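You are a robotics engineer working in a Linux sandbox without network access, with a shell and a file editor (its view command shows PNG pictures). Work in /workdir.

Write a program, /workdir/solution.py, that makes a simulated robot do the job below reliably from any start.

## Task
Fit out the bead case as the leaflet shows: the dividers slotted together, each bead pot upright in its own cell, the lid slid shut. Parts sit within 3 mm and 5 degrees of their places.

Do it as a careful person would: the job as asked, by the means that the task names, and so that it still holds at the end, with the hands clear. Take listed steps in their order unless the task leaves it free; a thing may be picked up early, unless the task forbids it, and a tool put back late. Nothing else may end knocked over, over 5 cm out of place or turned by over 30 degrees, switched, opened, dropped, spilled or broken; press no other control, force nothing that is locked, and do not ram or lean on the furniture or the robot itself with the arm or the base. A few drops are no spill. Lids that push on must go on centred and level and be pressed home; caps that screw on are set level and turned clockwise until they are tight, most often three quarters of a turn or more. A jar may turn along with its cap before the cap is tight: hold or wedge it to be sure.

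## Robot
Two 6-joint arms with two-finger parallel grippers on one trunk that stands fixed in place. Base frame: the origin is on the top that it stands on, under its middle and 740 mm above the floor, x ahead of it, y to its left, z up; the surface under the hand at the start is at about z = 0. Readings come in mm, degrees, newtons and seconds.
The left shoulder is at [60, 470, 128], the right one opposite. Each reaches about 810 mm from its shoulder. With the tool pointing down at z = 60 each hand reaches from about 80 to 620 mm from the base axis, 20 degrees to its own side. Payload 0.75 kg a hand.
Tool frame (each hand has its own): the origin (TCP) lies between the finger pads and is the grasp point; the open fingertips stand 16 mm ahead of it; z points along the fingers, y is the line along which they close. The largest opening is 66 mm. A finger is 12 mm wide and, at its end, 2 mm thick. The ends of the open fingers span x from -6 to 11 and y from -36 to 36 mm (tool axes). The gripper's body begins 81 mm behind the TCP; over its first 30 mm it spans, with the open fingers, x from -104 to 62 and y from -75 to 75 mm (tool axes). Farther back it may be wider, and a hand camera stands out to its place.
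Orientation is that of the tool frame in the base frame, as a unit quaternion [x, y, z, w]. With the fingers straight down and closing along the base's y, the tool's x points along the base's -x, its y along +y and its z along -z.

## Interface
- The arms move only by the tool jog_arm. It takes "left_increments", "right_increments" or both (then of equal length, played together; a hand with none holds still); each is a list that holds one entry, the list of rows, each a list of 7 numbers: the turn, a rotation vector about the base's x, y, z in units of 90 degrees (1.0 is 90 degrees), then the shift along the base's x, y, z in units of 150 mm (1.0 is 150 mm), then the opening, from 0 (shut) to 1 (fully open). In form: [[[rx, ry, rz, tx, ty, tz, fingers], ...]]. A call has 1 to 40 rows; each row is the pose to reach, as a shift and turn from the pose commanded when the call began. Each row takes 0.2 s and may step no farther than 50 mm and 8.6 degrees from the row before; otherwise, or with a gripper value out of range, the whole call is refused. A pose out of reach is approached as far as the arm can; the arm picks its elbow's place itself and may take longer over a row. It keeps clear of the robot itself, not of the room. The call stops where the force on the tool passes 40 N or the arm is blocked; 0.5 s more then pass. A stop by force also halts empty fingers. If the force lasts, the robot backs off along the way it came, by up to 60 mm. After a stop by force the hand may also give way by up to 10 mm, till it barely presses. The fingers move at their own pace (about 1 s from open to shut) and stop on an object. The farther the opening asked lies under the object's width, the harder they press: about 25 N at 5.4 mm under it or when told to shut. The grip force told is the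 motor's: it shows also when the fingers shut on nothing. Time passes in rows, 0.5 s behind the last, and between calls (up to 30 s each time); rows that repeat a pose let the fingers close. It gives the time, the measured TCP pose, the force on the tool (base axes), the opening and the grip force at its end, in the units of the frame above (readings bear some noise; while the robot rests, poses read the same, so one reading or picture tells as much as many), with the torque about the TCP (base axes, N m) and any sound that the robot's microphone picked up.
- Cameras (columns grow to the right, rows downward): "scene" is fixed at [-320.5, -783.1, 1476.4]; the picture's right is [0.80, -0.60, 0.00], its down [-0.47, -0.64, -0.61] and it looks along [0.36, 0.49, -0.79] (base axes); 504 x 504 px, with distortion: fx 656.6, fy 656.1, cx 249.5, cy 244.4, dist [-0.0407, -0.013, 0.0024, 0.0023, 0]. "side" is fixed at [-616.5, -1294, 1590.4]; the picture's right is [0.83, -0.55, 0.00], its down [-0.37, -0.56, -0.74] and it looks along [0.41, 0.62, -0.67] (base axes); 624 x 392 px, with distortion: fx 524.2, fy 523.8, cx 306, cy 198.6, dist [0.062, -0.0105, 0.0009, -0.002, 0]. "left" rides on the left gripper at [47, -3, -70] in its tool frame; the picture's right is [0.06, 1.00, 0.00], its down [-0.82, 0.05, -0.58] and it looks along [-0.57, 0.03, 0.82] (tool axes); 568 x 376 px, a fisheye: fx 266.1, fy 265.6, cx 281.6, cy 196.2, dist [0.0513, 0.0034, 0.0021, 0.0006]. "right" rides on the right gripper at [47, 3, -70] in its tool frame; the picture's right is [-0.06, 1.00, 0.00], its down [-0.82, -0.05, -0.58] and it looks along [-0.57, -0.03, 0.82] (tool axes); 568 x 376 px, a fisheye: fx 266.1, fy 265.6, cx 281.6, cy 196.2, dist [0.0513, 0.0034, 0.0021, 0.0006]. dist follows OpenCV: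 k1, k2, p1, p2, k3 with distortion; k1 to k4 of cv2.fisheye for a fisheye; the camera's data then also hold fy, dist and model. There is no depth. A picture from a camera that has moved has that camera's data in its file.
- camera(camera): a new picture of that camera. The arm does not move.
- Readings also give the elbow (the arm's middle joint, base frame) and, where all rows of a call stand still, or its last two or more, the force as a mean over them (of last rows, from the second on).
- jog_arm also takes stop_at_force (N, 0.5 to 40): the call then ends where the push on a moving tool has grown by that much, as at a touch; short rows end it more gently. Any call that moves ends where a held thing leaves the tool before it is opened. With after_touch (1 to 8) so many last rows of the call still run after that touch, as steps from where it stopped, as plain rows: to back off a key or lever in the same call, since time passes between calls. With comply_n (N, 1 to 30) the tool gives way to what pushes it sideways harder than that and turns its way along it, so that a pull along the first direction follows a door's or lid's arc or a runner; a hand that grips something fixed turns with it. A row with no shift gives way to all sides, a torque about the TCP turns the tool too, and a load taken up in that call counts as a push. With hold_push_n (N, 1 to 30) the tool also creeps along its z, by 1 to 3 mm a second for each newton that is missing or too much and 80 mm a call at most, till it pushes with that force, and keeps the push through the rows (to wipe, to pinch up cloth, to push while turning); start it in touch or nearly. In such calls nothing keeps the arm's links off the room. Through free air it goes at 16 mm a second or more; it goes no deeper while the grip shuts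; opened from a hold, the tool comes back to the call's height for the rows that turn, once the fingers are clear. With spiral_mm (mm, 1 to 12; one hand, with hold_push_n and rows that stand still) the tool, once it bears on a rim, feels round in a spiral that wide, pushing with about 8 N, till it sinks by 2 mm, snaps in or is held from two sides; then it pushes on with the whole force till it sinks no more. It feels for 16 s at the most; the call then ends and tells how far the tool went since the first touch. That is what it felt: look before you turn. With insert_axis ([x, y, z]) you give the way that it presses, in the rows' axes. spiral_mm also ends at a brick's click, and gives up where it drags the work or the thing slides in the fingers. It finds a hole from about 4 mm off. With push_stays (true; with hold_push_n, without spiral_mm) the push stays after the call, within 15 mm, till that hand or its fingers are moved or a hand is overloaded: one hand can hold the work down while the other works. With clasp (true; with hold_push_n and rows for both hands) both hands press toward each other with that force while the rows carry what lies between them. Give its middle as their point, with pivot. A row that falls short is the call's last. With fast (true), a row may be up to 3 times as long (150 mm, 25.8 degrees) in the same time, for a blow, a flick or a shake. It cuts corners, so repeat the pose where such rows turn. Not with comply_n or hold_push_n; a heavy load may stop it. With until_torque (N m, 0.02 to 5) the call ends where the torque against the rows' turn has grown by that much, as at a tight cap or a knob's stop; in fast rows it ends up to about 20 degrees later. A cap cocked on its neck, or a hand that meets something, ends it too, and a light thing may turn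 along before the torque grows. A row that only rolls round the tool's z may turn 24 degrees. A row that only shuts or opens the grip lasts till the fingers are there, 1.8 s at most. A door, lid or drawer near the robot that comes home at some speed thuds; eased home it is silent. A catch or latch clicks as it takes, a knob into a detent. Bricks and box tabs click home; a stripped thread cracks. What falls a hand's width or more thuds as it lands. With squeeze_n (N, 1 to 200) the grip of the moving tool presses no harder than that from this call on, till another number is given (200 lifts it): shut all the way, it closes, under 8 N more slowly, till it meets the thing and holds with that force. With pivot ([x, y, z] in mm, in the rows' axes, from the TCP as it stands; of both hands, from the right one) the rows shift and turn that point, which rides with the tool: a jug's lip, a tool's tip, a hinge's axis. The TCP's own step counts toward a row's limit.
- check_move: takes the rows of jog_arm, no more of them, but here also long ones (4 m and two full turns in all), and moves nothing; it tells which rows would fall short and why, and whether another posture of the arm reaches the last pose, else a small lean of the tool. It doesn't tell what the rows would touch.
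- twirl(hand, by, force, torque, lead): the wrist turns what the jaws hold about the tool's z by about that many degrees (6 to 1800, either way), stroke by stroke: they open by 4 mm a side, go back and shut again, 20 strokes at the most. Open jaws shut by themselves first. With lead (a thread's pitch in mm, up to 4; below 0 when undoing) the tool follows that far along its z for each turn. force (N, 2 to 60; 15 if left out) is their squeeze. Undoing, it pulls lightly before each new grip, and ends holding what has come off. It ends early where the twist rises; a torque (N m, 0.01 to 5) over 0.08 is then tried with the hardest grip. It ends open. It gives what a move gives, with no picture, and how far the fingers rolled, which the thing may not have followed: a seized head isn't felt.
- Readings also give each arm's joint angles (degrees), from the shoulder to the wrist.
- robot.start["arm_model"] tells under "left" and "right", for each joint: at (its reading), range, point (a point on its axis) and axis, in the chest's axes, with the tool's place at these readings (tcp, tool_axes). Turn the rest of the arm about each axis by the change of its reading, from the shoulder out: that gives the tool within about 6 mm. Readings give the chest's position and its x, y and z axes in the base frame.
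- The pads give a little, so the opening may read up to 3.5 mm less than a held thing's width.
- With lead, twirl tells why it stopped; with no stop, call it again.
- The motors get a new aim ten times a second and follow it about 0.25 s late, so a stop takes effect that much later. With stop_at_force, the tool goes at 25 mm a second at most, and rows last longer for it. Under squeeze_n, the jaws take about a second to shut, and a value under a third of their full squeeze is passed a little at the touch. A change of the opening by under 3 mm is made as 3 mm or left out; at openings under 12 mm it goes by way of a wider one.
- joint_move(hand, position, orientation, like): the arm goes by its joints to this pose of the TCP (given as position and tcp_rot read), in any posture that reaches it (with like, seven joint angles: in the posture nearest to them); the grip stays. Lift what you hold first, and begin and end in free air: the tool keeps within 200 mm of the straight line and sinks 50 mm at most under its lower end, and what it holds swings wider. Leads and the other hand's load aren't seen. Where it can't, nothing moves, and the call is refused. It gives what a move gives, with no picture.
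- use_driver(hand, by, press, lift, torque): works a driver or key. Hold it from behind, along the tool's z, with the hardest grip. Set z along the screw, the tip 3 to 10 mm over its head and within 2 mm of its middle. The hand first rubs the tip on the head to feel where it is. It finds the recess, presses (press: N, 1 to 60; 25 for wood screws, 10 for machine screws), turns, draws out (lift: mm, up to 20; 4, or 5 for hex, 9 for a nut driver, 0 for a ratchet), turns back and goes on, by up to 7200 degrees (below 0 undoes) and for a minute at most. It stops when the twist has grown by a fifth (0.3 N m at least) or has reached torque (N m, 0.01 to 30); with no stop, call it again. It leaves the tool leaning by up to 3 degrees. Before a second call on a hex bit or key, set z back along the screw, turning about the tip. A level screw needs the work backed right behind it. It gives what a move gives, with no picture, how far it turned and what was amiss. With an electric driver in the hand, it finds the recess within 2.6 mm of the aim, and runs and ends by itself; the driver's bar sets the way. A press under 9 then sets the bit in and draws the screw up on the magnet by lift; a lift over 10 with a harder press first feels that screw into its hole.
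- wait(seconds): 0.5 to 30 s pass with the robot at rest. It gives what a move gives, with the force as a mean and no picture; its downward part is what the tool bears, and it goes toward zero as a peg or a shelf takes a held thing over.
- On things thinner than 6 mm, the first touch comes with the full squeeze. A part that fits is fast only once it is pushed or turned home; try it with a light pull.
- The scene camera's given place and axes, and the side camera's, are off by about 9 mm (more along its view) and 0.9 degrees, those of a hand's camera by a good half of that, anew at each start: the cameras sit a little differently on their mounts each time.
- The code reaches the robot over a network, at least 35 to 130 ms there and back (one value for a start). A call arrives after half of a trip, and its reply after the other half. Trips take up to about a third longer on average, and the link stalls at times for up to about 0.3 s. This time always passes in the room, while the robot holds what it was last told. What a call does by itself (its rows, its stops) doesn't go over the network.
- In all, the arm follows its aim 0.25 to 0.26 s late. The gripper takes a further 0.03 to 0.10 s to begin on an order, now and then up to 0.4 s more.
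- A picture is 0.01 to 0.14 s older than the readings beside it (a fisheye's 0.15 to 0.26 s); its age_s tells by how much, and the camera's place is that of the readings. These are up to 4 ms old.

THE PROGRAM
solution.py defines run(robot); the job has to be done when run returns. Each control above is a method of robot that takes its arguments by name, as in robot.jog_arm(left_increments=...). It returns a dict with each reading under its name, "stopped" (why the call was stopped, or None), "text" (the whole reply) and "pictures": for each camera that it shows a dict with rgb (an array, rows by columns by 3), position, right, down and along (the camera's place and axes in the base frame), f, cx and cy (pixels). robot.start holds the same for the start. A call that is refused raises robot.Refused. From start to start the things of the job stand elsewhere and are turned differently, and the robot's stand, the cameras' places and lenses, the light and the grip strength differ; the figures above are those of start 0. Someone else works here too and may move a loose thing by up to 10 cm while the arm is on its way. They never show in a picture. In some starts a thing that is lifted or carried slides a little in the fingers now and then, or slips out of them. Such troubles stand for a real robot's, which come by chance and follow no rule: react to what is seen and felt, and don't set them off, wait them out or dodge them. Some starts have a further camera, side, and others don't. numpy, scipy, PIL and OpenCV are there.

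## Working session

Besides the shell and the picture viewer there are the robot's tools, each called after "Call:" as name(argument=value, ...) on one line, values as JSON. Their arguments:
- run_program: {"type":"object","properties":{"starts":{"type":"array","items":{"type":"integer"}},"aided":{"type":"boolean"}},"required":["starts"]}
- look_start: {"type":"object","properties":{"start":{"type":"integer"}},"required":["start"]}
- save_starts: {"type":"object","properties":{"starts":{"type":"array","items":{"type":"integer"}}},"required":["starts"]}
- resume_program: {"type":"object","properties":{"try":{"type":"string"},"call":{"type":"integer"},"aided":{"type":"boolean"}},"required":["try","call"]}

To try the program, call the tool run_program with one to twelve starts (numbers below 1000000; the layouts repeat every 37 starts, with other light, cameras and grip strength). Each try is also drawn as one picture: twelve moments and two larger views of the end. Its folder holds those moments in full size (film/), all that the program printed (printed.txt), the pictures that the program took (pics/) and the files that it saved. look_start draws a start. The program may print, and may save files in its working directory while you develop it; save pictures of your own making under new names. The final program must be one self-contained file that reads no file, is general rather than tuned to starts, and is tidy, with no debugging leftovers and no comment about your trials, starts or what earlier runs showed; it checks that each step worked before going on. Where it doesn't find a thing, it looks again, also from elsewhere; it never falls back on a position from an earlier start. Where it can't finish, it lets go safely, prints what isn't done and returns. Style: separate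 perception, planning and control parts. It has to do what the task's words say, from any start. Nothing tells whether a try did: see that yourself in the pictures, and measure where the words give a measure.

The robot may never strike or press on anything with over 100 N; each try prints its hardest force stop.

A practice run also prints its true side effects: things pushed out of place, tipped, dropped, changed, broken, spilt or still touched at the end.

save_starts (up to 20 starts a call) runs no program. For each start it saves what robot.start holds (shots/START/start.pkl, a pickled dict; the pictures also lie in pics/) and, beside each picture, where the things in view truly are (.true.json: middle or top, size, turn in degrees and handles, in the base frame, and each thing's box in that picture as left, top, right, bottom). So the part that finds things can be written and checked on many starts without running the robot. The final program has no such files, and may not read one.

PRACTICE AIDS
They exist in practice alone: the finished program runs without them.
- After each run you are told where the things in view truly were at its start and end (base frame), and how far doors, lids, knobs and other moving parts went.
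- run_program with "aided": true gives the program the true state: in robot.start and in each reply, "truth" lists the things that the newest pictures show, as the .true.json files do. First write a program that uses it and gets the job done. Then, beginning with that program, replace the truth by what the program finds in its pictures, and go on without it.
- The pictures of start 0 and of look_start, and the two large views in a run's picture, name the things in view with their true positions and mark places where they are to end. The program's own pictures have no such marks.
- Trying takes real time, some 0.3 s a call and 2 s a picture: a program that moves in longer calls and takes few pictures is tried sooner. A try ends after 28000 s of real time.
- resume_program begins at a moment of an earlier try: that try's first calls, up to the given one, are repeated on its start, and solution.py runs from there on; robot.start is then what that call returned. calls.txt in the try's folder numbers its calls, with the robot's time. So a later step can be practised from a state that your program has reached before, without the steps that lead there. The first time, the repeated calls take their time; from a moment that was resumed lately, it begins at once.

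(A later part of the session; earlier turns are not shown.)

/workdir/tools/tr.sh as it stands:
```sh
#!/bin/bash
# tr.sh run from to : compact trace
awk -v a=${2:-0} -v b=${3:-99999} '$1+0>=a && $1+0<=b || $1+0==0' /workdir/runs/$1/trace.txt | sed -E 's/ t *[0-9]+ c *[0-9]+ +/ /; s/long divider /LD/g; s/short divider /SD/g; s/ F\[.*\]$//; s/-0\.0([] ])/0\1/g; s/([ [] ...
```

Call:
run_program(starts=[85,91,93,98,100,102,103,104,105,106,109,110], aided=true)

```text
start 85: the program ran to its end; ended at 1515 s after 592 calls; force stops 0; side effects: none; picture: runs/026_start85/film.png
truly, at the start (base frame, mm): long divider middle [367.0, -255.0, 26.0], turned -90.0 degrees; long divider middle [399.0, -255.0, 26.0], turned -90.0 degrees; short divider middle [431.0, -255.0, 26.0], turned -90.0 degrees; short divider middle [463.0, -255.0, 26.0], turned -90.0 degrees; red bead pot middle [431.0, 101.0, 32.0], turned -127.0 degrees; orange bead pot middle [179.0, -43.0, 32.0], turned -119.0 degrees; yellow bead pot middle [408.0, 317.0, 32.0], turned 139.0 degrees; green bead pot middle [226.0, 326.0, 32.0], turned -164.0 degrees; teal bead pot middle [458.0, 194.0, 32.0], turned -93.0 degrees; blue bead pot middle [277.0, 240.0, 32.0], turned -173.0 degrees; purple bead pot middle [386.0, 164.0, 32.0], turned -96.0 degrees; pink bead pot middle [344.0, 297.0, 32.0], turned -117.0 degrees; white bead pot middle [412.0, 252.0, 32.0], turned -95.0 degrees; sliding lid middle [257.0, -255.0, 31.0], turned -90.0 degrees; wooden bead case middle [305.0, -10.0, 41.0], turned -90.0 degrees; green project board middle [325.0, -40.0, 11.0], turned -90.0 degrees
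truly, at the end (base frame, mm): long divider middle [279.0, -10.0, 31.0], turned -90.0 degrees; long divider middle [331.0, -10.0, 31.0], turned -90.0 degrees; short divider middle [305.0, 20.0, 31.0], turned 180.0 degrees; short divider middle [305.0, -40.0, 31.0], turned 180.0 degrees; red bead pot middle [359.0, 51.0, 37.0], turned 67.0 degrees; orange bead pot middle [358.0, -9.0, 37.0], turned 65.0 degrees; yellow bead pot middle [358.0, -70.0, 37.0], turned 138.0 degrees; green bead pot middle [305.0, 51.0, 37.0], turned 164.0 degrees; teal bead pot middle [305.0, -10.0, 37.0], turned -93.0 degrees; blue bead pot middle [306.0, -69.0, 37.0], turned 172.0 degrees; purple bead pot middle [254.0, 50.0, 37.0], turned -81.0 degrees; pink bead pot middle [254.0, -10.0, 37.0], turned -103.0 degrees; white bead pot middle [253.0, -70.0, 37.0], turned -63.0 degrees; sliding lid middle [305.0, -14.0, 71.0], turned -90.0 degrees
Trying the orange pot again: the orange pot is not in the fingers
Trying the orange pot again: the orange pot is not in the fingers
Done.
real 2564 cpu 386 calls 592

start 91: the program ran to its end; ended at 1987 s after 866 calls; force stops 0; side effects: none; picture: runs/026_start91/film.png
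truly, at the start (base frame, mm): long divider middle [367.0, -155.0, 26.0], turned -90.0 degrees; long divider middle [399.0, -155.0, 26.0], turned -90.0 degrees; short divider middle [431.0, -155.0, 26.0], turned -90.0 degrees; short divider middle [463.0, -155.0, 26.0], turned -90.0 degrees; red bead pot middle [441.0, 95.0, 32.0], turned -171.0 degrees; orange bead pot middle [258.0, 389.0, 32.0], turned 134.0 degrees; yellow bead pot middle [482.0, 353.0, 32.0], turned 122.0 degrees; green bead pot middle [130.0, 218.0, 18.0], turned 90.0 degrees; teal bead pot middle [435.0, 428.0, 32.0], turned 104.0 degrees; blue bead pot middle [190.0, 308.0, 32.0], turned -76.0 degrees; purple bead pot middle [457.0, 270.0, 32.0], turned -167.0 degrees; pink bead pot middle [366.0, 439.0, 32.0], turned 155.0 degrees; white bead pot middle [424.0, 335.0, 32.0], turned 92.0 degrees; sliding lid middle [257.0, -155.0, 31.0], turned -90.0 degrees; wooden bead case middle [305.0, 90.0, 41.0], turned -90.0 degrees; green project board middle [325.0, 60.0, 11.0], turned -90.0 degrees
truly, at the end (base frame, mm): long divider middle [281.0, 91.0, 31.0], turned -90.0 degrees; long divider middle [333.0, 91.0, 31.0], turned -90.0 degrees; short divider middle [307.0, 121.0, 31.0], turned 0.0 degrees; short divider middle [307.0, 60.0, 31.0], turned 0.0 degrees; red bead pot middle [358.0, 150.0, 37.0], turned 10.0 degrees; orange bead pot middle [360.0, 91.0, 37.0], turned 165.0 degrees; yellow bead pot middle [360.0, 31.0, 37.0], turned 138.0 degrees; green bead pot middle [307.0, 150.0, 37.0], turned -3.0 degrees; teal bead pot middle [307.0, 91.0, 37.0], turned 90.0 degrees; blue bead pot middle [308.0, 31.0, 37.0], turned -75.0 degrees; purple bead pot middle [255.0, 150.0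, 37.0], turned -151.0 degrees; pink bead pot middle [255.0, 90.0, 37.0], turned 141.0 degrees; white bead pot middle [256.0, 29.0, 37.0], turned 108.0 degrees; sliding lid middle [307.0, 87.0, 71.0], turned -90.0 degrees; wooden bead case middle [307.0, 91.0, 41.0], turned -90.0 degrees; brown tray middle [100.0, -655.0, 11.0], turned -90.0 degrees
Trying the long divider 2 again: the right hand cannot reach that far
Trying the purple pot again: the purple pot sits otherwise in the fingers than planned
Done.
real 3145 cpu 509 calls 866

start 93: the program ran to its end; ended at 1298 s after 543 calls; force stops 0; side effects: none; picture: runs/026_start93/film.png
truly, at the start (base frame, mm): long divider middle [367.0, -205.0, 26.0], turned -90.0 degrees; long divider middle [399.0, -205.0, 26.0], turned -90.0 degrees; short divider middle [431.0, -205.0, 26.0], turned -90.0 degrees; short divider middle [463.0, -205.0, 26.0], turned -90.0 degrees; red bead pot middle [454.0, 49.0, 32.0], turned -38.0 degrees; orange bead pot middle [231.0, 193.0, 32.0], turned -27.0 degrees; yellow bead pot middle [427.0, 318.0, 32.0], turned 101.0 degrees; green bead pot middle [142.0, 323.0, 20.0], turned 10.0 degrees; teal bead pot middle [401.0, 460.0, 18.0], turned 8.0 degrees; blue bead pot middle [173.0, 141.0, 32.0], turned 172.0 degrees; purple bead pot middle [452.0, -18.0, 32.0], turned 89.0 degrees; pink bead pot middle [354.0, 340.0, 32.0], turned -42.0 degrees; white bead pot middle [280.0, 332.0, 32.0], turned -126.0 degrees; sliding lid middle [257.0, -205.0, 31.0], turned -90.0 degrees; wooden bead case middle [305.0, 40.0, 41.0], turned -90.0 degrees; green project board middle [325.0, 10.0, 11.0], turned -90.0 degrees
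truly, at the end (base frame, mm): long divider middle [280.0, 41.0, 31.0], turned -90.0 degrees; long divider middle [332.0, 41.0, 31.0], turned -90.0 degrees; short divider middle [306.0, 71.0, 31.0], turned 0.0 degrees; short divider middle [306.0, 11.0, 31.0], turned 180.0 degrees; red bead pot middle [358.0, 100.0, 37.0], turned 82.0 degrees; orange bead pot middle [358.0, 41.0, 37.0], turned 33.0 degrees; yellow bead pot middle [358.0, -20.0, 37.0], turned 100.0 degrees; green bead pot middle [306.0, 99.0, 37.0], turned -20.0 degrees; teal bead pot middle [305.0, 40.0, 37.0], turned 72.0 degrees; blue bead pot middle [306.0, -20.0, 37.0], turned 172.0 degrees; purple bead pot middle [254.0, 100.0, 37.0], turned -92.0 degrees; pink bead pot middle [253.0, 41.0, 37.0], turned -27.0 degrees; white bead pot middle [254.0, -19.0, 37.0], turned -96.0 degrees; sliding lid middle [306.0, 37.0, 71.0], turned -90.0 degrees
Done.
real 2361 cpu 342 calls 543

start 98: the program ran to its end; ended at 1411 s after 542 calls; force stops 0; side effects: none; picture: runs/026_start98/film.png
truly, at the start (base frame, mm): long divider middle [367.0, -255.0, 26.0], turned -90.0 degrees; long divider middle [399.0, -255.0, 26.0], turned -90.0 degrees; short divider middle [431.0, -255.0, 26.0], turned -90.0 degrees; short divider middle [463.0, -255.0, 26.0], turned -90.0 degrees; red bead pot middle [424.0, 69.0, 32.0], turned 172.0 degrees; orange bead pot middle [123.0, 159.0, 18.0], turned 92.0 degrees; yellow bead pot middle [424.0, 189.0, 32.0], turned -10.0 degrees; green bead pot middle [252.0, 223.0, 32.0], turned 18.0 degrees; teal bead pot middle [410.0, 308.0, 32.0], turned -73.0 degrees; blue bead pot middle [169.0, 316.0, 32.0], turned 123.0 degrees;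 purple bead pot middle [427.0, 128.0, 32.0], turned -40.0 degrees; pink bead pot middle [301.0, 333.0, 32.0], turned 95.0 degrees; white bead pot middle [338.0, 204.0, 32.0], turned 66.0 degrees; sliding lid middle [257.0, -255.0, 31.0], turned -90.0 degrees; wooden bead case middle [305.0, -10.0, 41.0], turned -90.0 degrees; green project board middle [325.0, -40.0, 11.0], turned -90.0 degrees
truly, at the end (base frame, mm): long divider middle [279.0, -10.0, 31.0], turned -90.0 degrees; long divider middle [331.0, -10.0, 31.0], turned -90.0 degrees; short divider middle [305.0, -40.0, 31.0], turned -180.0 degrees; short divider middle [305.0, 20.0, 31.0], turned -180.0 degrees; red bead pot middle [356.0, 49.0, 37.0], turned -172.0 degrees; orange bead pot middle [358.0, -10.0, 37.0], turned -133.0 degrees; yellow bead pot middle [358.0, -70.0, 37.0], turned -17.0 degrees; green bead pot middle [306.0, 49.0, 37.0], turned -11.0 degrees; teal bead pot middle [306.0, -10.0, 37.0], turned -72.0 degrees; blue bead pot middle [304.0, -70.0, 37.0], turned -42.0 degrees; purple bead pot middle [254.0, 50.0, 37.0], turned -24.0 degrees; pink bead pot middle [254.0, -11.0, 37.0], turned 110.0 degrees; white bead pot middle [253.0, -71.0, 37.0], turned 111.0 degrees; sliding lid middle [306.0, -14.0, 71.0], turned -90.0 degrees
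Done.
real 2607 cpu 397 calls 542

start 100: the program ran to its end; ended at 1380 s after 546 calls; force stops 0; side effects: none; picture: runs/026_start100/film.png
truly, at the start (base frame, mm): long divider middle [367.0, -255.0, 26.0], turned -90.0 degrees; long divider middle [399.0, -255.0, 26.0], turned -90.0 degrees; short divider middle [431.0, -255.0, 26.0], turned -90.0 degrees; short divider middle [463.0, -255.0, 26.0], turned -90.0 degrees; red bead pot middle [455.0, 8.0, 32.0], turned -50.0 degrees; orange bead pot middle [247.0, 158.0, 32.0], turned -141.0 degrees; yellow bead pot middle [314.0, 192.0, 32.0], turned -66.0 degrees; green bead pot middle [145.0, 288.0, 20.0], turned -174.0 degrees; teal bead pot middle [285.0, 273.0, 32.0], turned -12.0 degrees; blue bead pot middle [145.0, 121.0, 20.0], turned 27.0 degrees; purple bead pot middle [421.0, 114.0, 32.0], turned 86.0 degrees; pink bead pot middle [302.0, 405.0, 18.0], turned 180.0 degrees; white bead pot middle [460.0, 294.0, 32.0], turned 99.0 degrees; sliding lid middle [257.0, -255.0, 31.0], turned -90.0 degrees; wooden bead case middle [305.0, -10.0, 41.0], turned -90.0 degrees; green project board middle [325.0, -40.0, 11.0], turned -90.0 degrees
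truly, at the end (base frame, mm): long divider middle [279.0, -11.0, 31.0], turned -90.0 degrees; long divider middle [331.0, -11.0, 31.0], turned -90.0 degrees; short divider middle [305.0, 19.0, 31.0], turned -180.0 degrees; short divider middle [305.0, -41.0, 31.0], turned -180.0 degrees; red bead pot middle [358.0, 49.0, 37.0], turned -54.0 degrees; orange bead pot middle [358.0, -11.0, 37.0], turned -96.0 degrees; yellow bead pot middle [358.0, -71.0, 37.0], turned -51.0 degrees; green bead pot middle [306.0, 48.0, 37.0], turned 150.0 degrees; teal bead pot middle [306.0, -12.0, 37.0], turned 4.0 degrees; blue bead pot middle [305.0, -70.0, 37.0], turned 11.0 degrees; purple bead pot middle [254.0, 47.0, 37.0], turned 161.0 degrees; pink bead pot middle [254.0, -11.0, 37.0], turned 11.0 degrees; white bead pot middle [252.0, -71.0, 37.0], turned 100.0 degrees; sliding lid middle [306.0, -15.0, 71.0], turned -90.0 degrees
Trying the red pot again: the red pot is not in the fingers
Done.
real 2460 cpu 374 calls 546

start 102: the program ran to its end; ended at 1275 s after 499 calls; force stops 0; side effects: none; picture: runs/026_start102/film.png
truly, at the start (base frame, mm): long divider middle [367.0, -205.0, 26.0], turned -90.0 degrees; long divider middle [399.0, -205.0, 26.0], turned -90.0 degrees; short divider middle [431.0, -205.0, 26.0], turned -90.0 degrees; short divider middle [463.0, -205.0, 26.0], turned -90.0 degrees; red bead pot middle [430.0, 8.0, 32.0], turned -121.0 degrees; orange bead pot middle [200.0, 267.0, 32.0], turned -123.0 degrees; yellow bead pot middle [461.0, 355.0, 32.0], turned -171.0 degrees; green bead pot middle [135.0, 314.0, 20.0], turned -81.0 degrees; teal bead pot middle [371.0, 382.0, 32.0], turned -37.0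 degrees; blue bead pot middle [143.0, 169.0, 20.0], turned 84.0 degrees; purple bead pot middle [332.0, 204.0, 32.0], turned 118.0 degrees; pink bead pot middle [289.0, 381.0, 32.0], turned -119.0 degrees; white bead pot middle [305.0, 265.0, 32.0], turned -90.0 degrees; sliding lid middle [257.0, -205.0, 31.0], turned -90.0 degrees; wooden bead case middle [305.0, 40.0, 41.0], turned -90.0 degrees; green project board middle [325.0, 10.0, 11.0], turned -90.0 degrees
truly, at the end (base frame, mm): long divider middle [279.0, 40.0, 31.0], turned -90.0 degrees; long divider middle [331.0, 39.0, 31.0], turned -90.0 degrees; short divider middle [305.0, 70.0, 31.0], turned 0.0 degrees; short divider middle [305.0, 10.0, 31.0], turned 180.0 degrees; red bead pot middle [357.0, 99.0, 37.0], turned -92.0 degrees; orange bead pot middle [358.0, 40.0, 37.0], turned -63.0 degrees; yellow bead pot middle [357.0, -21.0, 37.0], turned -171.0 degrees; green bead pot middle [305.0, 99.0, 37.0], turned -112.0 degrees; teal bead pot middle [306.0, 39.0, 37.0], turned -53.0 degrees; blue bead pot middle [305.0, -20.0, 37.0], turned 99.0 degrees; purple bead pot middle [254.0, 100.0, 37.0], turned 118.0 degrees; pink bead pot middle [254.0, 40.0, 37.0], turned -104.0 degrees; white bead pot middle [253.0, -21.0, 37.0], turned -90.0 degrees; sliding lid middle [305.0, 35.0, 71.0], turned -90.0 degrees; brown tray middle [100.0, -705.0, 11.0], turned -90.0 degrees
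Done.
real 2316 cpu 345 calls 499

start 103: the program ran to its end; ended at 1311 s after 526 calls; force stops 0; side effects: none; picture: runs/026_start103/film.png
truly, at the start (base frame, mm): long divider middle [367.0, -255.0, 26.0], turned -90.0 degrees; long divider middle [399.0, -255.0, 26.0], turned -90.0 degrees; short divider middle [431.0, -255.0, 26.0], turned -90.0 degrees; short divider middle [463.0, -255.0, 26.0], turned -90.0 degrees; red bead pot middle [433.0, -111.0, 32.0], turned 163.0 degrees; orange bead pot middle [147.0, 311.0, 20.0], turned 4.0 degrees; yellow bead pot middle [421.0, 196.0, 32.0], turned 15.0 degrees; green bead pot middle [265.0, 229.0, 32.0], turned 12.0 degrees; teal bead pot middle [374.0, 271.0, 32.0], turned -163.0 degrees; blue bead pot middle [171.0, 241.0, 32.0], turned -4.0 degrees; purple bead pot middle [438.0, 11.0, 32.0], turned 123.0 degrees; pink bead pot middle [301.0, 342.0, 32.0], turned -111.0 degrees; white bead pot middle [399.0, 356.0, 32.0], turned 100.0 degrees; sliding lid middle [257.0, -255.0, 31.0], turned -90.0 degrees; wooden bead case middle [305.0, -10.0, 41.0], turned -90.0 degrees; green project board middle [325.0, -40.0, 11.0], turned -90.0 degrees
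truly, at the end (base frame, mm): long divider middle [280.0, -10.0, 31.0], turned -90.0 degrees; long divider middle [332.0, -10.0, 31.0], turned -90.0 degrees; short divider middle [306.0, -40.0, 31.0], turned -180.0 degrees; short divider middle [306.0, 20.0, 31.0], turned -180.0 degrees; red bead pot middle [359.0, 50.0, 37.0], turned 74.0 degrees; orange bead pot middle [358.0, -11.0, 37.0], turned -115.0 degrees; yellow bead pot middle [358.0, -69.0, 37.0], turned 16.0 degrees; green bead pot middle [307.0, 49.0, 37.0], turned -17.0 degrees; teal bead pot middle [306.0, -11.0, 37.0], turned -158.0 degrees; blue bead pot middle [306.0, -71.0, 37.0], turned -4.0 degrees; purple bead pot middle [254.0, 49.0, 37.0], turned -60.0 degrees; pink bead pot middle [255.0, -10.0, 37.0], turned -77.0 degrees; white bead pot middle [255.0, -71.0, 37.0], turned 116.0 degrees; sliding lid middle [306.0, -14.0, 71.0], turned -90.0 degrees
Trying the pink pot again: the place of the pink pot is not known
Done.
real 2517 cpu 390 calls 526

start 104: the program ran to its end; ended at 1475 s after 585 calls; force stops 0; side effects: none; picture: runs/026_start104/film.png
truly, at the start (base frame, mm): long divider middle [367.0, -255.0, 26.0], turned -90.0 degrees; long divider middle [399.0, -255.0, 26.0], turned -90.0 degrees; short divider middle [431.0, -255.0, 26.0], turned -90.0 degrees; short divider middle [463.0, -255.0, 26.0], turned -90.0 degrees; red bead pot middle [447.0, -84.0, 32.0], turned 65.0 degrees; orange bead pot middle [224.0, 342.0, 32.0], turned -67.0 degrees; yellow bead pot middle [341.0, 186.0, 32.0], turned -155.0 degrees; green bead pot middle [254.0, 173.0, 32.0], turned -27.0 degrees; teal bead pot middle [449.0, 296.0, 32.0], turned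 -96.0 degrees; blue bead pot middle [117.0, 50.0, 18.0], turned 84.0 degrees; purple bead pot middle [423.0, 153.0, 32.0], turned 173.0 degrees; pink bead pot middle [322.0, 250.0, 32.0], turned -137.0 degrees; white bead pot middle [475.0, 239.0, 32.0], turned 169.0 degrees; sliding lid middle [257.0, -255.0, 31.0], turned -90.0 degrees; wooden bead case middle [305.0, -10.0, 41.0], turned -90.0 degrees; green project board middle [325.0, -40.0, 11.0], turned -90.0 degrees
truly, at the end (base frame, mm): long divider middle [279.0, -10.0, 31.0], turned -90.0 degrees; long divider middle [331.0, -10.0, 31.0], turned -90.0 degrees; short divider middle [306.0, 20.0, 31.0], turned -180.0 degrees; short divider middle [305.0, -40.0, 31.0], turned -180.0 degrees; red bead pot middle [357.0, 51.0, 37.0], turned 65.0 degrees; orange bead pot middle [358.0, -11.0, 37.0], turned -37.0 degrees; yellow bead pot middle [358.0, -71.0, 37.0], turned -162.0 degrees; green bead pot middle [306.0, 49.0, 37.0], turned -57.0 degrees; teal bead pot middle [306.0, -11.0, 37.0], turned -96.0 degrees; blue bead pot middle [306.0, -70.0, 37.0], turned 175.0 degrees; purple bead pot middle [253.0, 50.0, 37.0], turned -172.0 degrees; pink bead pot middle [254.0, -10.0, 37.0], turned -107.0 degrees; white bead pot middle [253.0, -70.0, 37.0], turned -160.0 degrees; sliding lid middle [306.0, -14.0, 71.0], turned -90.0 degrees
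Trying the yellow pot again: the place of the yellow pot is not known
Done.
real 2530 cpu 393 calls 585

start 105: the program ran to its end; ended at 1463 s after 572 calls; force stops 0; side effects: none; picture: runs/026_start105/film.png
truly, at the start (base frame, mm): long divider middle [367.0, -255.0, 26.0], turned -90.0 degrees; long divider middle [399.0, -255.0, 26.0], turned -90.0 degrees; short divider middle [431.0, -255.0, 26.0], turned -90.0 degrees; short divider middle [463.0, -255.0, 26.0], turned -90.0 degrees; red bead pot middle [426.0, -102.0, 32.0], turned 6.0 degrees; orange bead pot middle [175.0, 277.0, 32.0], turned 72.0 degrees; yellow bead pot middle [387.0, 278.0, 32.0], turned -55.0 degrees; green bead pot middle [116.0, 141.0, 18.0], turned -86.0 degrees; teal bead pot middle [477.0, 254.0, 32.0], turned -37.0 degrees; blue bead pot middle [204.0, 359.0, 32.0], turned -112.0 degrees; purple bead pot middle [388.0, 178.0, 32.0], turned -93.0 degrees; pink bead pot middle [329.0, 318.0, 32.0], turned 89.0 degrees; white bead pot middle [309.0, 258.0, 32.0], turned 71.0 degrees; sliding lid middle [257.0, -255.0, 31.0], turned -90.0 degrees; wooden bead case middle [305.0, -10.0, 41.0], turned -90.0 degrees; green project board middle [325.0, -40.0, 11.0], turned -90.0 degrees
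truly, at the end (base frame, mm): long divider middle [279.0, -10.0, 31.0], turned -90.0 degrees; long divider middle [331.0, -10.0, 31.0], turned -90.0 degrees; short divider middle [305.0, -40.0, 31.0], turned -180.0 degrees; short divider middle [305.0, 20.0, 31.0], turned -180.0 degrees; red bead pot middle [357.0, 50.0, 37.0], turned -115.0 degrees; orange bead pot middle [358.0, -10.0, 37.0], turned 117.0 degrees; yellow bead pot middle [357.0, -70.0, 37.0], turned 125.0 degrees; green bead pot middle [304.0, 50.0, 37.0], turned -155.0 degrees; teal bead pot middle [305.0, -10.0, 37.0], turned -38.0 degrees; blue bead pot middle [306.0, -71.0, 37.0], turned -122.0 degrees; purple bead pot middle [253.0, 50.0, 37.0], turned -94.0 degrees; pink bead pot middle [253.0, -11.0, 37.0], turned 104.0 degrees; white bead pot middle [253.0, -70.0, 37.0], turned 101.0 degrees; sliding lid middle [305.0, -14.0, 71.0], turned -90.0 degrees
Trying the blue pot again: the place of the blue pot is not known
Done.
real 2503 cpu 376 calls 572

start 106: the program ran to its end; ended at 2464 s after 895 calls; force stops 0; side effects: none; picture: runs/026_start106/film.png
truly, at the start (base frame, mm): long divider middle [367.0, -205.0, 26.0], turned -90.0 degrees; long divider middle [399.0, -205.0, 26.0], turned -90.0 degrees; short divider middle [431.0, -205.0, 26.0], turned -90.0 degrees; short divider middle [463.0, -205.0, 26.0], turned -90.0 degrees; red bead pot middle [316.0, 205.0, 32.0], turned -41.0 degrees; orange bead pot middle [222.0, 365.0, 32.0], turned 31.0 degrees; yellow bead pot middle [474.0, 277.0, 32.0], turned -110.0 degrees; green bead pot middle [114.0, 248.0, 18.0], turned 90.0 degrees; teal bead pot middle [367.0, 369.0, 32.0], turned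 76.0 degrees; blue bead pot middle [174.0, 162.0, 32.0], turned -139.0 degrees; purple bead pot middle [420.0, 199.0, 32.0], turned -62.0 degrees; pink bead pot middle [425.0, 360.0, 32.0], turned -27.0 degrees; white bead pot middle [293.0, 460.0, 18.0], turned 0.0 degrees; sliding lid middle [257.0, -205.0, 31.0], turned -90.0 degrees; wooden bead case middle [305.0, 40.0, 41.0], turned -90.0 degrees; green project board middle [325.0, 10.0, 11.0], turned -90.0 degrees
truly, at the end (base frame, mm): long divider middle [280.0, 42.0, 31.0], turned -90.0 degrees; long divider middle [332.0, 42.0, 31.0], turned -90.0 degrees; short divider middle [307.0, 12.0, 31.0], turned 180.0 degrees; short divider middle [306.0, 72.0, 31.0], turned 0.0 degrees; red bead pot middle [358.0, 102.0, 37.0], turned -146.0 degrees; orange bead pot middle [359.0, 42.0, 37.0], turned 60.0 degrees; yellow bead pot middle [359.0, -18.0, 37.0], turned -126.0 degrees; green bead pot middle [307.0, 101.0, 37.0], turned -87.0 degrees; teal bead pot middle [307.0, 42.0, 37.0], turned 46.0 degrees; blue bead pot middle [306.0, -17.0, 37.0], turned -124.0 degrees; purple bead pot middle [254.0, 103.0, 37.0], turned -47.0 degrees; pink bead pot middle [255.0, 42.0, 37.0], turned -27.0 degrees; white bead pot middle [254.0, -19.0, 37.0], turned 139.0 degrees; sliding lid middle [307.0, 38.0, 71.0], turned -90.0 degrees; brown tray middle [100.0, -705.0, 11.0], turned -90.0 degrees
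Trying the white pot again: the white pot has been moved
Trying the white pot again: something has been moved
Trying the white pot again: the white pot has been moved
Trying the white pot again: something has been moved
Trying the white pot again: the white pot has been moved
Trying the white pot again: the white pot has been moved
Trying the white pot again: something has been moved
Done.
real 3416 cpu 704 calls 895

start 109: the program ran to its end; ended at 1531 s after 611 calls; force stops 0; side effects: none; picture: runs/026_start109/film.png
truly, at the start (base frame, mm): long divider middle [367.0, -255.0, 26.0], turned -90.0 degrees; long divider middle [399.0, -255.0, 26.0], turned -90.0 degrees; short divider middle [431.0, -255.0, 26.0], turned -90.0 degrees; short divider middle [463.0, -255.0, 26.0], turned -90.0 degrees; red bead pot middle [448.0, 12.0, 32.0], turned -77.0 degrees; orange bead pot middle [177.0, -31.0, 32.0], turned -155.0 degrees; yellow bead pot middle [282.0, 258.0, 32.0], turned 106.0 degrees; green bead pot middle [198.0, 184.0, 32.0], turned -6.0 degrees; teal bead pot middle [526.0, 224.0, 18.0], turned 88.0 degrees; blue bead pot middle [132.0, 273.0, 20.0], turned -169.0 degrees; purple bead pot middle [448.0, 124.0, 32.0], turned 159.0 degrees; pink bead pot middle [296.0, 405.0, 18.0], turned 6.0 degrees; white bead pot middle [374.0, 300.0, 32.0], turned 132.0 degrees; sliding lid middle [257.0, -255.0, 31.0], turned -90.0 degrees; wooden bead case middle [305.0, -10.0, 41.0], turned -90.0 degrees; green project board middle [325.0, -40.0, 11.0], turned -90.0 degrees
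truly, at the end (base frame, mm): long divider middle [280.0, -8.0, 31.0], turned -90.0 degrees; long divider middle [332.0, -8.0, 31.0], turned -90.0 degrees; short divider middle [306.0, -38.0, 31.0], turned -180.0 degrees; short divider middle [306.0, 22.0, 31.0], turned -180.0 degrees; red bead pot middle [358.0, 52.0, 37.0], turned -77.0 degrees; orange bead pot middle [359.0, -8.0, 37.0], turned 175.0 degrees; yellow bead pot middle [358.0, -67.0, 37.0], turned 120.0 degrees; green bead pot middle [306.0, 52.0, 37.0], turned -36.0 degrees; teal bead pot middle [306.0, -7.0, 37.0], turned 139.0 degrees; blue bead pot middle [306.0, -67.0, 37.0], turned 40.0 degrees; purple bead pot middle [253.0, 53.0, 37.0], turned -126.0 degrees; pink bead pot middle [254.0, -8.0, 37.0], turned 161.0 degrees; white bead pot middle [254.0, -69.0, 37.0], turned 162.0 degrees; sliding lid middle [306.0, -12.0, 71.0], turned -90.0 degrees
Done.
real 2689 cpu 433 calls 611

start 110: the program ran to its end; ended at 1790 s after 693 calls; force stops 0; side effects: none; picture: runs/026_start110/film.png
truly, at the start (base frame, mm): long divider middle [367.0, -255.0, 26.0], turned -90.0 degrees; long divider middle [399.0, -255.0, 26.0], turned -90.0 degrees; short divider middle [431.0, -255.0, 26.0], turned -90.0 degrees; short divider middle [463.0, -255.0, 26.0], turned -90.0 degrees; red bead pot middle [348.0, 170.0, 32.0], turned -45.0 degrees; orange bead pot middle [248.0, 408.0, 18.0], turned -178.0 degrees; yellow bead pot middle [484.0, 282.0, 32.0], turned -33.0 degrees; green bead pot middle [170.0, 217.0, 32.0], turned -78.0 degrees; teal bead pot middle [388.0, 305.0, 32.0], turned 77.0 degrees; blue bead pot middle [118.0, 343.0, 18.0], turned -96.0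 degrees; purple bead pot middle [413.0, 123.0, 32.0], turned 104.0 degrees; pink bead pot middle [309.0, 255.0, 32.0], turned 56.0 degrees; white bead pot middle [483.0, 219.0, 32.0], turned 20.0 degrees; sliding lid middle [257.0, -255.0, 31.0], turned -90.0 degrees; wooden bead case middle [305.0, -10.0, 41.0], turned -90.0 degrees; green project board middle [325.0, -40.0, 11.0], turned -90.0 degrees
truly, at the end (base frame, mm): long divider middle [280.0, -10.0, 31.0], turned -90.0 degrees; long divider middle [332.0, -10.0, 31.0], turned -90.0 degrees; short divider middle [306.0, 20.0, 31.0], turned 180.0 degrees; short divider middle [306.0, -40.0, 31.0], turned 180.0 degrees; red bead pot middle [359.0, 49.0, 37.0], turned -151.0 degrees; orange bead pot middle [359.0, -10.0, 37.0], turned 104.0 degrees; yellow bead pot middle [359.0, -70.0, 37.0], turned -33.0 degrees; green bead pot middle [307.0, 51.0, 37.0], turned -92.0 degrees; teal bead pot middle [307.0, -11.0, 37.0], turned 77.0 degrees; blue bead pot middle [306.0, -69.0, 37.0], turned -90.0 degrees; purple bead pot middle [255.0, 49.0, 37.0], turned 73.0 degrees; pink bead pot middle [254.0, -10.0, 37.0], turned 86.0 degrees; white bead pot middle [254.0, -70.0, 37.0], turned 51.0 degrees; sliding lid middle [306.0, -14.0, 71.0], turned -90.0 degrees
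Trying the orange pot again: the orange pot sits otherwise in the fingers than planned
Done.
real 2989 cpu 558 calls 693
```

```bash
cd /workdir; cp -r src view/src_026; ls runs/026_start85 | grep -v '^[mv][0-9]' | head -30; for s in 85 100; do echo == $s; grep -n "STOPPED\|PRINT\|SOUND" runs/026_start$s/trace.txt | cut -c1-200; done; echo; grep -n "PRINT\|ROUTE long\|ROUTE short\|=== FIT" runs/026_start91/trace.txt | cut -c1-170
```

```text
calls.txt
film
film.png
log.pkl
pics
printed.txt
solution.py
state_071.pkl
state_117.pkl
state_161.pkl
state_201.pkl
state_248.pkl
state_274.pkl
state_373.pkl
state_399.pkl
state_422.pkl
state_445.pkl
state_468.pkl
state_488.pkl
state_509.pkl
state_534.pkl
trace.txt
== 85
241:284 t 754 c224  STOPPED stopped in row 6 (right hand): the held thing left the tool; the commanded pose is now the measured one
242:285 t 756 c224  PRINT Trying the orange pot again: the orange pot is not in the fingers
286:331 t 898 c252  STOPPED stopped in row 6 (right hand): the held thing left the tool; the commanded pose is now the measured one
287:332 t 899 c252  PRINT Trying the orange pot again: the orange pot is not in the fingers
569:592 t1514 c386  PRINT Done.
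== 100
213:259 t 678 c212  STOPPED stopped in row 5 (right hand): the held thing left the tool; the commanded pose is now the measured one
214:260 t 679 c212  PRINT Trying the red pot again: the red pot is not in the fingers
533:546 t1380 c374  PRINT Done.

53: 66 t 267 c 93  === FIT long divider 1
54: 66 t 267 c 93  ROUTE long divider 1 right grip[0.00 0.41 -0.91] take(c0.23 gap24 room5.0) to[326 94 31] lean0 leave(c0.06 gap15 room10.0)
88:110 t 372 c120  === FIT long divider 2
89:110 t 372 c120  ROUTE long divider 2 right grip[0.00 0.21 -0.98] take(c0.14 gap24 room6.1) to[274 93 31] lean0 leave(c0.12 gap15 room14.0)
122:149 t 446 c139  PRINT Trying the long divider 2 again: the right hand cannot reach that far
124:152 t 450 c140  ROUTE long divider 2 right grip[0.01 0.10 -0.99] take(c0.00 gap0 room0.0) to[365 -149 26] lean0 leave(c0.08 gap14 room7.1)
164:201 t 530 c154  ROUTE long divider 2 right grip[0.00 0.21 -0.98] take(c0.06 gap24 room15.7) to[274 93 31] lean0 leave(c0.11 gap15 room14.0)
209:255 t 632 c181  === FIT short divider 1
210:255 t 632 c182  ROUTE short divider 1 right grip[-0.00 -0.21 -0.98] take(c0.14 gap24 room5.9) to[300 63 31] lean0 leave(c0.24 gap15 room8.7)
255:309 t 737 c209  ROUTE short divider 1 left grip[0.00 0.00 -1.00] take(c0.05 gap24 room13.9) to[300 123 31] lean0 leave(c0.04 gap15 room13.4)
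292:355 t 828 c236  === FIT short divider 2
293:355 t 828 c237  ROUTE short divider 2 right grip[-0.00 -0.21 -0.98] take(c0.14 gap24 room6.0) to[300 64 31] lean0 leave(c0.25 gap15 room8.7)
347:415 t 953 c268  === FIT red pot
373:440 t1012 c278  === FIT orange pot
396:461 t1064 c290  === FIT yellow pot
418:481 t1114 c303  === FIT green pot
467:527 t1241 c330  === FIT teal pot
487:545 t1285 c339  === FIT blue pot
509:565 t1333 c350  === FIT purple pot
521:575 t1362 c360  PRINT Trying the purple pot again: the purple pot sits otherwise in the fingers than planned
555:608 t1435 c384  === FIT pink pot
584:635 t1496 c396  === FIT white pot
619:660 t1563 c418  === FIT lid
719:748 t1747 c457  === FIT lid
869:866 t1987 c509  PRINT Done.
```

```bash
cd /workdir && grep -n "white\|PRINT\|cap " runs/026_start106/trace.txt | cut -c1-190 | head -70
```

```text
45: 60 t 204 c 89    adopt white pot 0.00 54 None
53: 66 t 260 c117    adopt white pot 0.00 54 None
63: 86 t 351 c138    adopt white pot 0.00 54 None
80:118 t 480 c166    adopt white pot 0.49 54 [-12.4 418.7 5.1] ax[-0.7 57.3]
340:398 t1101 c332    cap 2.4
454:508 t1358 c389  === FIT white pot
456:510 t1368 c390    adopt white pot 0.00 2 [-15.5 419.3 4.5] ax[-1.1 57.3]
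457:510 t1368 c390  PRINT Trying the white pot again: the white pot has been moved
469:518 t1408 c411    adopt white pot 0.39 54 [-13.5 419.8 4.5] ax[-1.0 57.3]
471:520 t1426 c412    adopt white pot 0.47 2 [-13.2 420.2 3.6] ax[0.4 57.3]
472:520 t1426 c412    cap 6.4
473:520 t1426 c423  ROUTE white pot left grip[-0.71 0.00 -0.71] take(c0.20 gap58 room11.6) to[395 253 32] lean0 leave(c0.10 gap46 room17.8)
475:522 t1446 c424    see white pot 0.33 l0.33,l0.34 [-13.2 420.2 3.6] ax[0.4 57.3] TRUE[-12 420 6] yaw90 tilt90
476:522 t1446 c424  PRINT Trying the white pot again: something has been moved
490:530 t1483 c444    adopt white pot 0.48 54 [-14.2 419.6 5.0] ax[-0.3 57.3]
492:533 t1506 c446    adopt white pot 0.00 2 [-14.2 419.6 5.0] ax[-0.3 57.3]
493:533 t1506 c446  PRINT Trying the white pot again: the white pot has been moved
505:541 t1539 c465    adopt white pot 0.49 54 [-15.3 419.6 5.0] ax[-1.7 57.3]
507:543 t1559 c466    adopt white pot 0.36 2 [-14.5 420.3 4.8] ax[-1.3 57.3]
508:543 t1559 c466    cap 6.3
509:543 t1559 c477  ROUTE white pot left grip[0.82 0.00 -0.57] take(c0.12 gap58 room13.1) to[440 344 32] lean0 leave(c0.17 gap46 room20.5)
511:545 t1575 c478    see white pot 0.33 l0.33,l0.35 [-14.5 420.3 4.8] ax[-1.3 57.3] TRUE[-12 420 6] yaw90 tilt90
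512:545 t1575 c478  PRINT Trying the white pot again: something has been moved
524:551 t1597 c498    adopt white pot 0.47 54 [-15.2 419.5 4.6] ax[-1.0 57.3]
526:553 t1615 c499    adopt white pot 0.00 2 [-15.2 419.5 4.6] ax[-1.0 57.3]
527:553 t1615 c499  PRINT Trying the white pot again: the white pot has been moved
539:561 t1648 c518    adopt white pot 0.48 54 [-14.8 420.1 5.8] ax[-1.3 57.3]
541:563 t1669 c519    adopt white pot 0.00 2 [-14.8 420.1 5.8] ax[-1.3 57.3]
542:563 t1669 c519  PRINT Trying the white pot again: the white pot has been moved
558:577 t1735 c542    adopt white pot 0.49 54 [-14.1 419.5 5.4] ax[-0.8 57.3]
560:579 t1756 c543    adopt white pot 0.44 2 [-14.0 419.9 5.2] ax[-0.1 57.3]
561:579 t1756 c543    cap 6.7
562:579 t1756 c553  ROUTE white pot left grip[-0.82 0.00 -0.57] take(c0.19 gap58 room12.9) to[440 344 32] lean0 leave(c0.11 gap46 room14.6)
564:582 t1777 c554    see white pot 0.37 l0.37,l0.39 [-13.8 419.2 5.3] ax[-0.9 57.3] TRUE[-12 420 6] yaw90 tilt90
566:584 t1780 c555    see white pot 0.33 l0.33,l0.34 [-13.8 419.2 5.3] ax[-0.9 57.3] TRUE[-12 420 6] yaw90 tilt90
567:584 t1780 c555  PRINT Trying the white pot again: something has been moved
586:598 t1832 c567    adopt white pot 0.57 54 [-14.6 419.4 4.2] ax[-1.0 57.3]
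588:600 t1838 c568    adopt white pot 0.46 2 [-14.0 419.8 3.7] ax[-0.5 57.3]
589:600 t1838 c568    cap 6.6
590:600 t1838 c593  ROUTE white pot left grip[0.71 0.00 -0.71] take(c0.33 gap58 room10.7) to[379 314 32] lean0 leave(c0.13 gap46 room28.1)
592:602 t1868 c593    see white pot 0.39 l0.39,l0.40 [-14.1 419.8 3.0] ax[-0.5 57.3] TRUE[-12 420 6] yaw90 tilt90
594:604 t1871 c594    see white pot 0.41 l0.41,l0.41 [-14.4 419.9 2.7] ax[-0.2 57.3] TRUE[-12 420 6] yaw90 tilt90
600:609 t1887 c595    see white pot 0.38 l0.38,l0.38,l0.38 [76.8 271.3 89.0] ax[-0.7 -0.3] TRUE[81 269 90] yaw213 tilt3
603:611 t1891 c596    see white pot 0.47 l0.47,l0.48,l0.48 [77.1 270.4 49.1] ax[-0.6 0.3] TRUE[81 268 50] yaw213 tilt3
612:619 t1906 c597    see white pot 0.75 l0.75 [80.4 269.0 19.7] ax[-0.0 0.1] TRUE[82 269 20] yaw213 tilt0
613:619 t1906 c607  ROUTE white pot left grip[0.00 -0.09 -1.00] take(c0.03 gap58 room31.0) to[247 -16 37] lean0 leave(c0.39 gap41 room3.3)
615:621 t1926 c608    see white pot 0.68 l0.68,l0.68 [80.2 269.1 19.6] ax[-0.1 0.1] TRUE[82 269 20] yaw213 tilt0
617:623 t1929 c608    see white pot 0.56 l0.56,l0.56 [80.1 269.2 19.7] ax[-0.1 0.1] TRUE[82 269 20] yaw213 tilt0
622:628 t1942 c609    see white pot 0.60 l0.60,l0.59 [-51.1 -59.6 87.1] ax[-3.0 -0.3] TRUE[-51 -59 87] yaw228 tilt0
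624:630 t1945 c610    see white pot 0.59 l0.45,l0.59,l0.66 [-55.2 -58.7 53.7] ax[4.4 -0.4] TRUE[-54 -59 53] yaw228 tilt3
638:644 t1970 c611    see white pot 0.69 l0.69,l0.69 [-52.5 -61.2 25.3] ax[0.0 0.0] TRUE[-52 -61 25] yaw228 tilt0
648:646 t1980 c617    see white pot 0.57 l0.57,l0.61 [-52.1 -61.3 25.1] ax[0.0 0.0] TRUE[-52 -61 25] yaw228 tilt0
925:895 t2464 c704  PRINT Done.
```

```bash
cd /workdir && tools/tr.sh 026_start85 274 290 | cut -c1-150; echo ...;  tools/tr.sh 026_start85 315 345 | cut -c1-150; echo; tools/tr.sh 026_start100 250 262 | cut -c1-150
```

```text
274 see red pot 0.72 l0.72 [53.2 60.2 25.0] ax[0 0] TRUE[53 60 25] yaw157 tilt0
274 === FIT orange pot
274 ROUTE orange pot right grip[0.00 0.00 -1.00] take(c0.04 gap58 room7.9) to[362 -11 37] lean0 leave(c0.13 gap46 room6.9)
275 travel l at[340 430 280] q[8 -16 97 0 99 8] gap65.6
276 travel r at[185 -41 129] q[75 19 83 -1 78 47] gap58.1
277 see orange pot 0.68 r0.68,r0.68 [-125.9 -33.4 20.2] ax[-0.1 -0.1] TRUE[-126 -34 20] yaw-29 tilt0
278 slide r to[186 -41 77] miss[1.0 1.0] gap58.1
279 see orange pot 0.66 r0.66,r0.67 [-125.8 -33.3 20.2] ax[-0.1 -0.1] TRUE[-126 -34 20] yaw-29 tilt0
280 slide r to[186 -41 61] miss[1.8 0.6] gap58.1
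281 slide r to[186 -41 61] miss[0.6 0] gap58.1
282 fingers 0 -> 34.3
283 slide r to[186 -41 129] miss[1.2 -0.2] gap34.3
284 STOPPED stopped in row 6 (right hand): the held thing left the tool; the commanded pose is now the measured one
285 PRINT Trying the orange pot again: the orange pot is not in the fingers
286 fingers 14 -> 13.9
288 travel r at[253 24 125] q[72 39 52 -7 91 151] gap66.0
289 see red pot 0.75 r0.75 [53.1 60.3 25.0] ax[0 0.0] TRUE[53 60 25] yaw157 tilt0
...
315 slide r to[356 -15 92] miss[0.8 -0.1] gap34.3
316 slide r to[356 -15 67] miss[2.3 -0.9] gap34.3
317 slide r to[356 -15 67] miss[1.3 -1.0] gap34.3
318 slide r to[356 -15 67] miss[1.3 1.6] gap34.3
319 slide r to[356 -15 67] miss[0.8 0.3] gap34.3
320 slide r to[356 -15 61] miss[0.4 1.0] gap34.3
321 fingers 46 -> 46.6
322 slide r to[355 -15 124] miss[0.6 0.9] gap46.6
323 see orange pot 0.73 r0.73 [49.2 -1.6 25.1] ax[0 0] TRUE[50 -2 25] yaw156 tilt0
323 ROUTE orange pot right grip[0.00 0.00 -1.00] take(c0.16 gap58 room5.9) to[362 -11 37] lean0 leave(c0.13 gap46 room6.9)
324 travel r at[362 -14 133] q[58 42 43 -1 94 60] gap58.5
325 see orange pot 0.63 r0.63,r0.64 [49.2 -1.5 25.1] ax[0 0.0] TRUE[50 -2 25] yaw156 tilt0
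326 slide r to[362 -12 82] miss[1.4 -1.2] gap58.5
327 slide r to[362 -12 82] miss[0.9 -1.3] gap58.5
328 see orange pot 0.64 r0.64,r0.61 [49.2 -1.5 25.1] ax[0.1 0] TRUE[50 -2 25] yaw156 tilt0
329 slide r to[362 -12 66] miss[0.5 1.1] gap58.5
330 fingers 0 -> 34.7
331 STOPPED stopped in row 6 (right hand): the held thing left the tool; the commanded pose is now the measured one
332 PRINT Trying the orange pot again: the orange pot is not in the fingers
333 fingers 14 -> 13.9
336 travel r at[295 -31 121] q[68 13 98 -20 43 -106] gap66.0
337 see red pot 0.73 r0.73 [53.0 60.3 25.0] ax[0.1 0] TRUE[53 60 25] yaw157 tilt0
339 travel r at[368 -107 170] q[44 9 94 18 55 91] gap66.0
341 travel r at[313 -54 188] q[58 29 56 4 98 74] gap66.0
343 travel r at[331 -432 280] q[8 -16 96 -0 99 8] gap66.0
345 travel l at[421 114 145] q[37 43 43 18 109 -146] gap65.6

251 travel r at[312 55 114] q[69 52 29 -11 96 -126] gap66.0
252 see LD1 0.69 r0.69,r0.70 [26.3 0.8 18.7] rot[0.2 -2.4 0.1] TRUE[26 0 19] yaw0 tilt0
252 see LD2 0.84 r0.84 [-25.9 0.8 18.9] rot[0.2 -0.8 0.1] TRUE[-26 0 19] yaw0 tilt0
252 see SD1 0.53 r0.53,r0.51 [2.7 30.1 18.8] rot[-0.2 -0.2 -0.1] TRUE[0 30 19] yaw270 tilt0
252 see SD2 0.38 r0.38,r0.33 [-0.5 -29.9 18.8] rot[-0.2 0 -0.2] TRUE[-1 -30 19] yaw270 tilt0
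252 === FIT red pot
252 ROUTE red pot right grip[0.41 0.09 -0.91] take(c0.01 gap58 room15.5) to[364 47 37] lean0 leave(c0.39 gap41 room3.3)
253 travel r at[458 2 129] q[50 39 54 3 64 2] gap58.0
254 see red pot 0.72 r0.72 [149.3 19.4 20.4] ax[-0.1 -0.1] TRUE[150 19 20] yaw40 tilt0
255 slide r to[459 2 76] miss[0.3 -1.0] gap58.0
256 see red pot 0.66 r0.66,r0.66 [149.4 19.4 20.4] ax[-0.1 -0.1] 
257 slide r to[459 2 61] miss[1.1 0] gap58.0
258 fingers 0 -> 34.4
259 STOPPED stopped in row 5 (right hand): the held thing left the tool; the commanded pose is now the measured one
260 PRINT Trying the red pot again: the red pot is not in the fingers
261 fingers 14 -> 13.9
```

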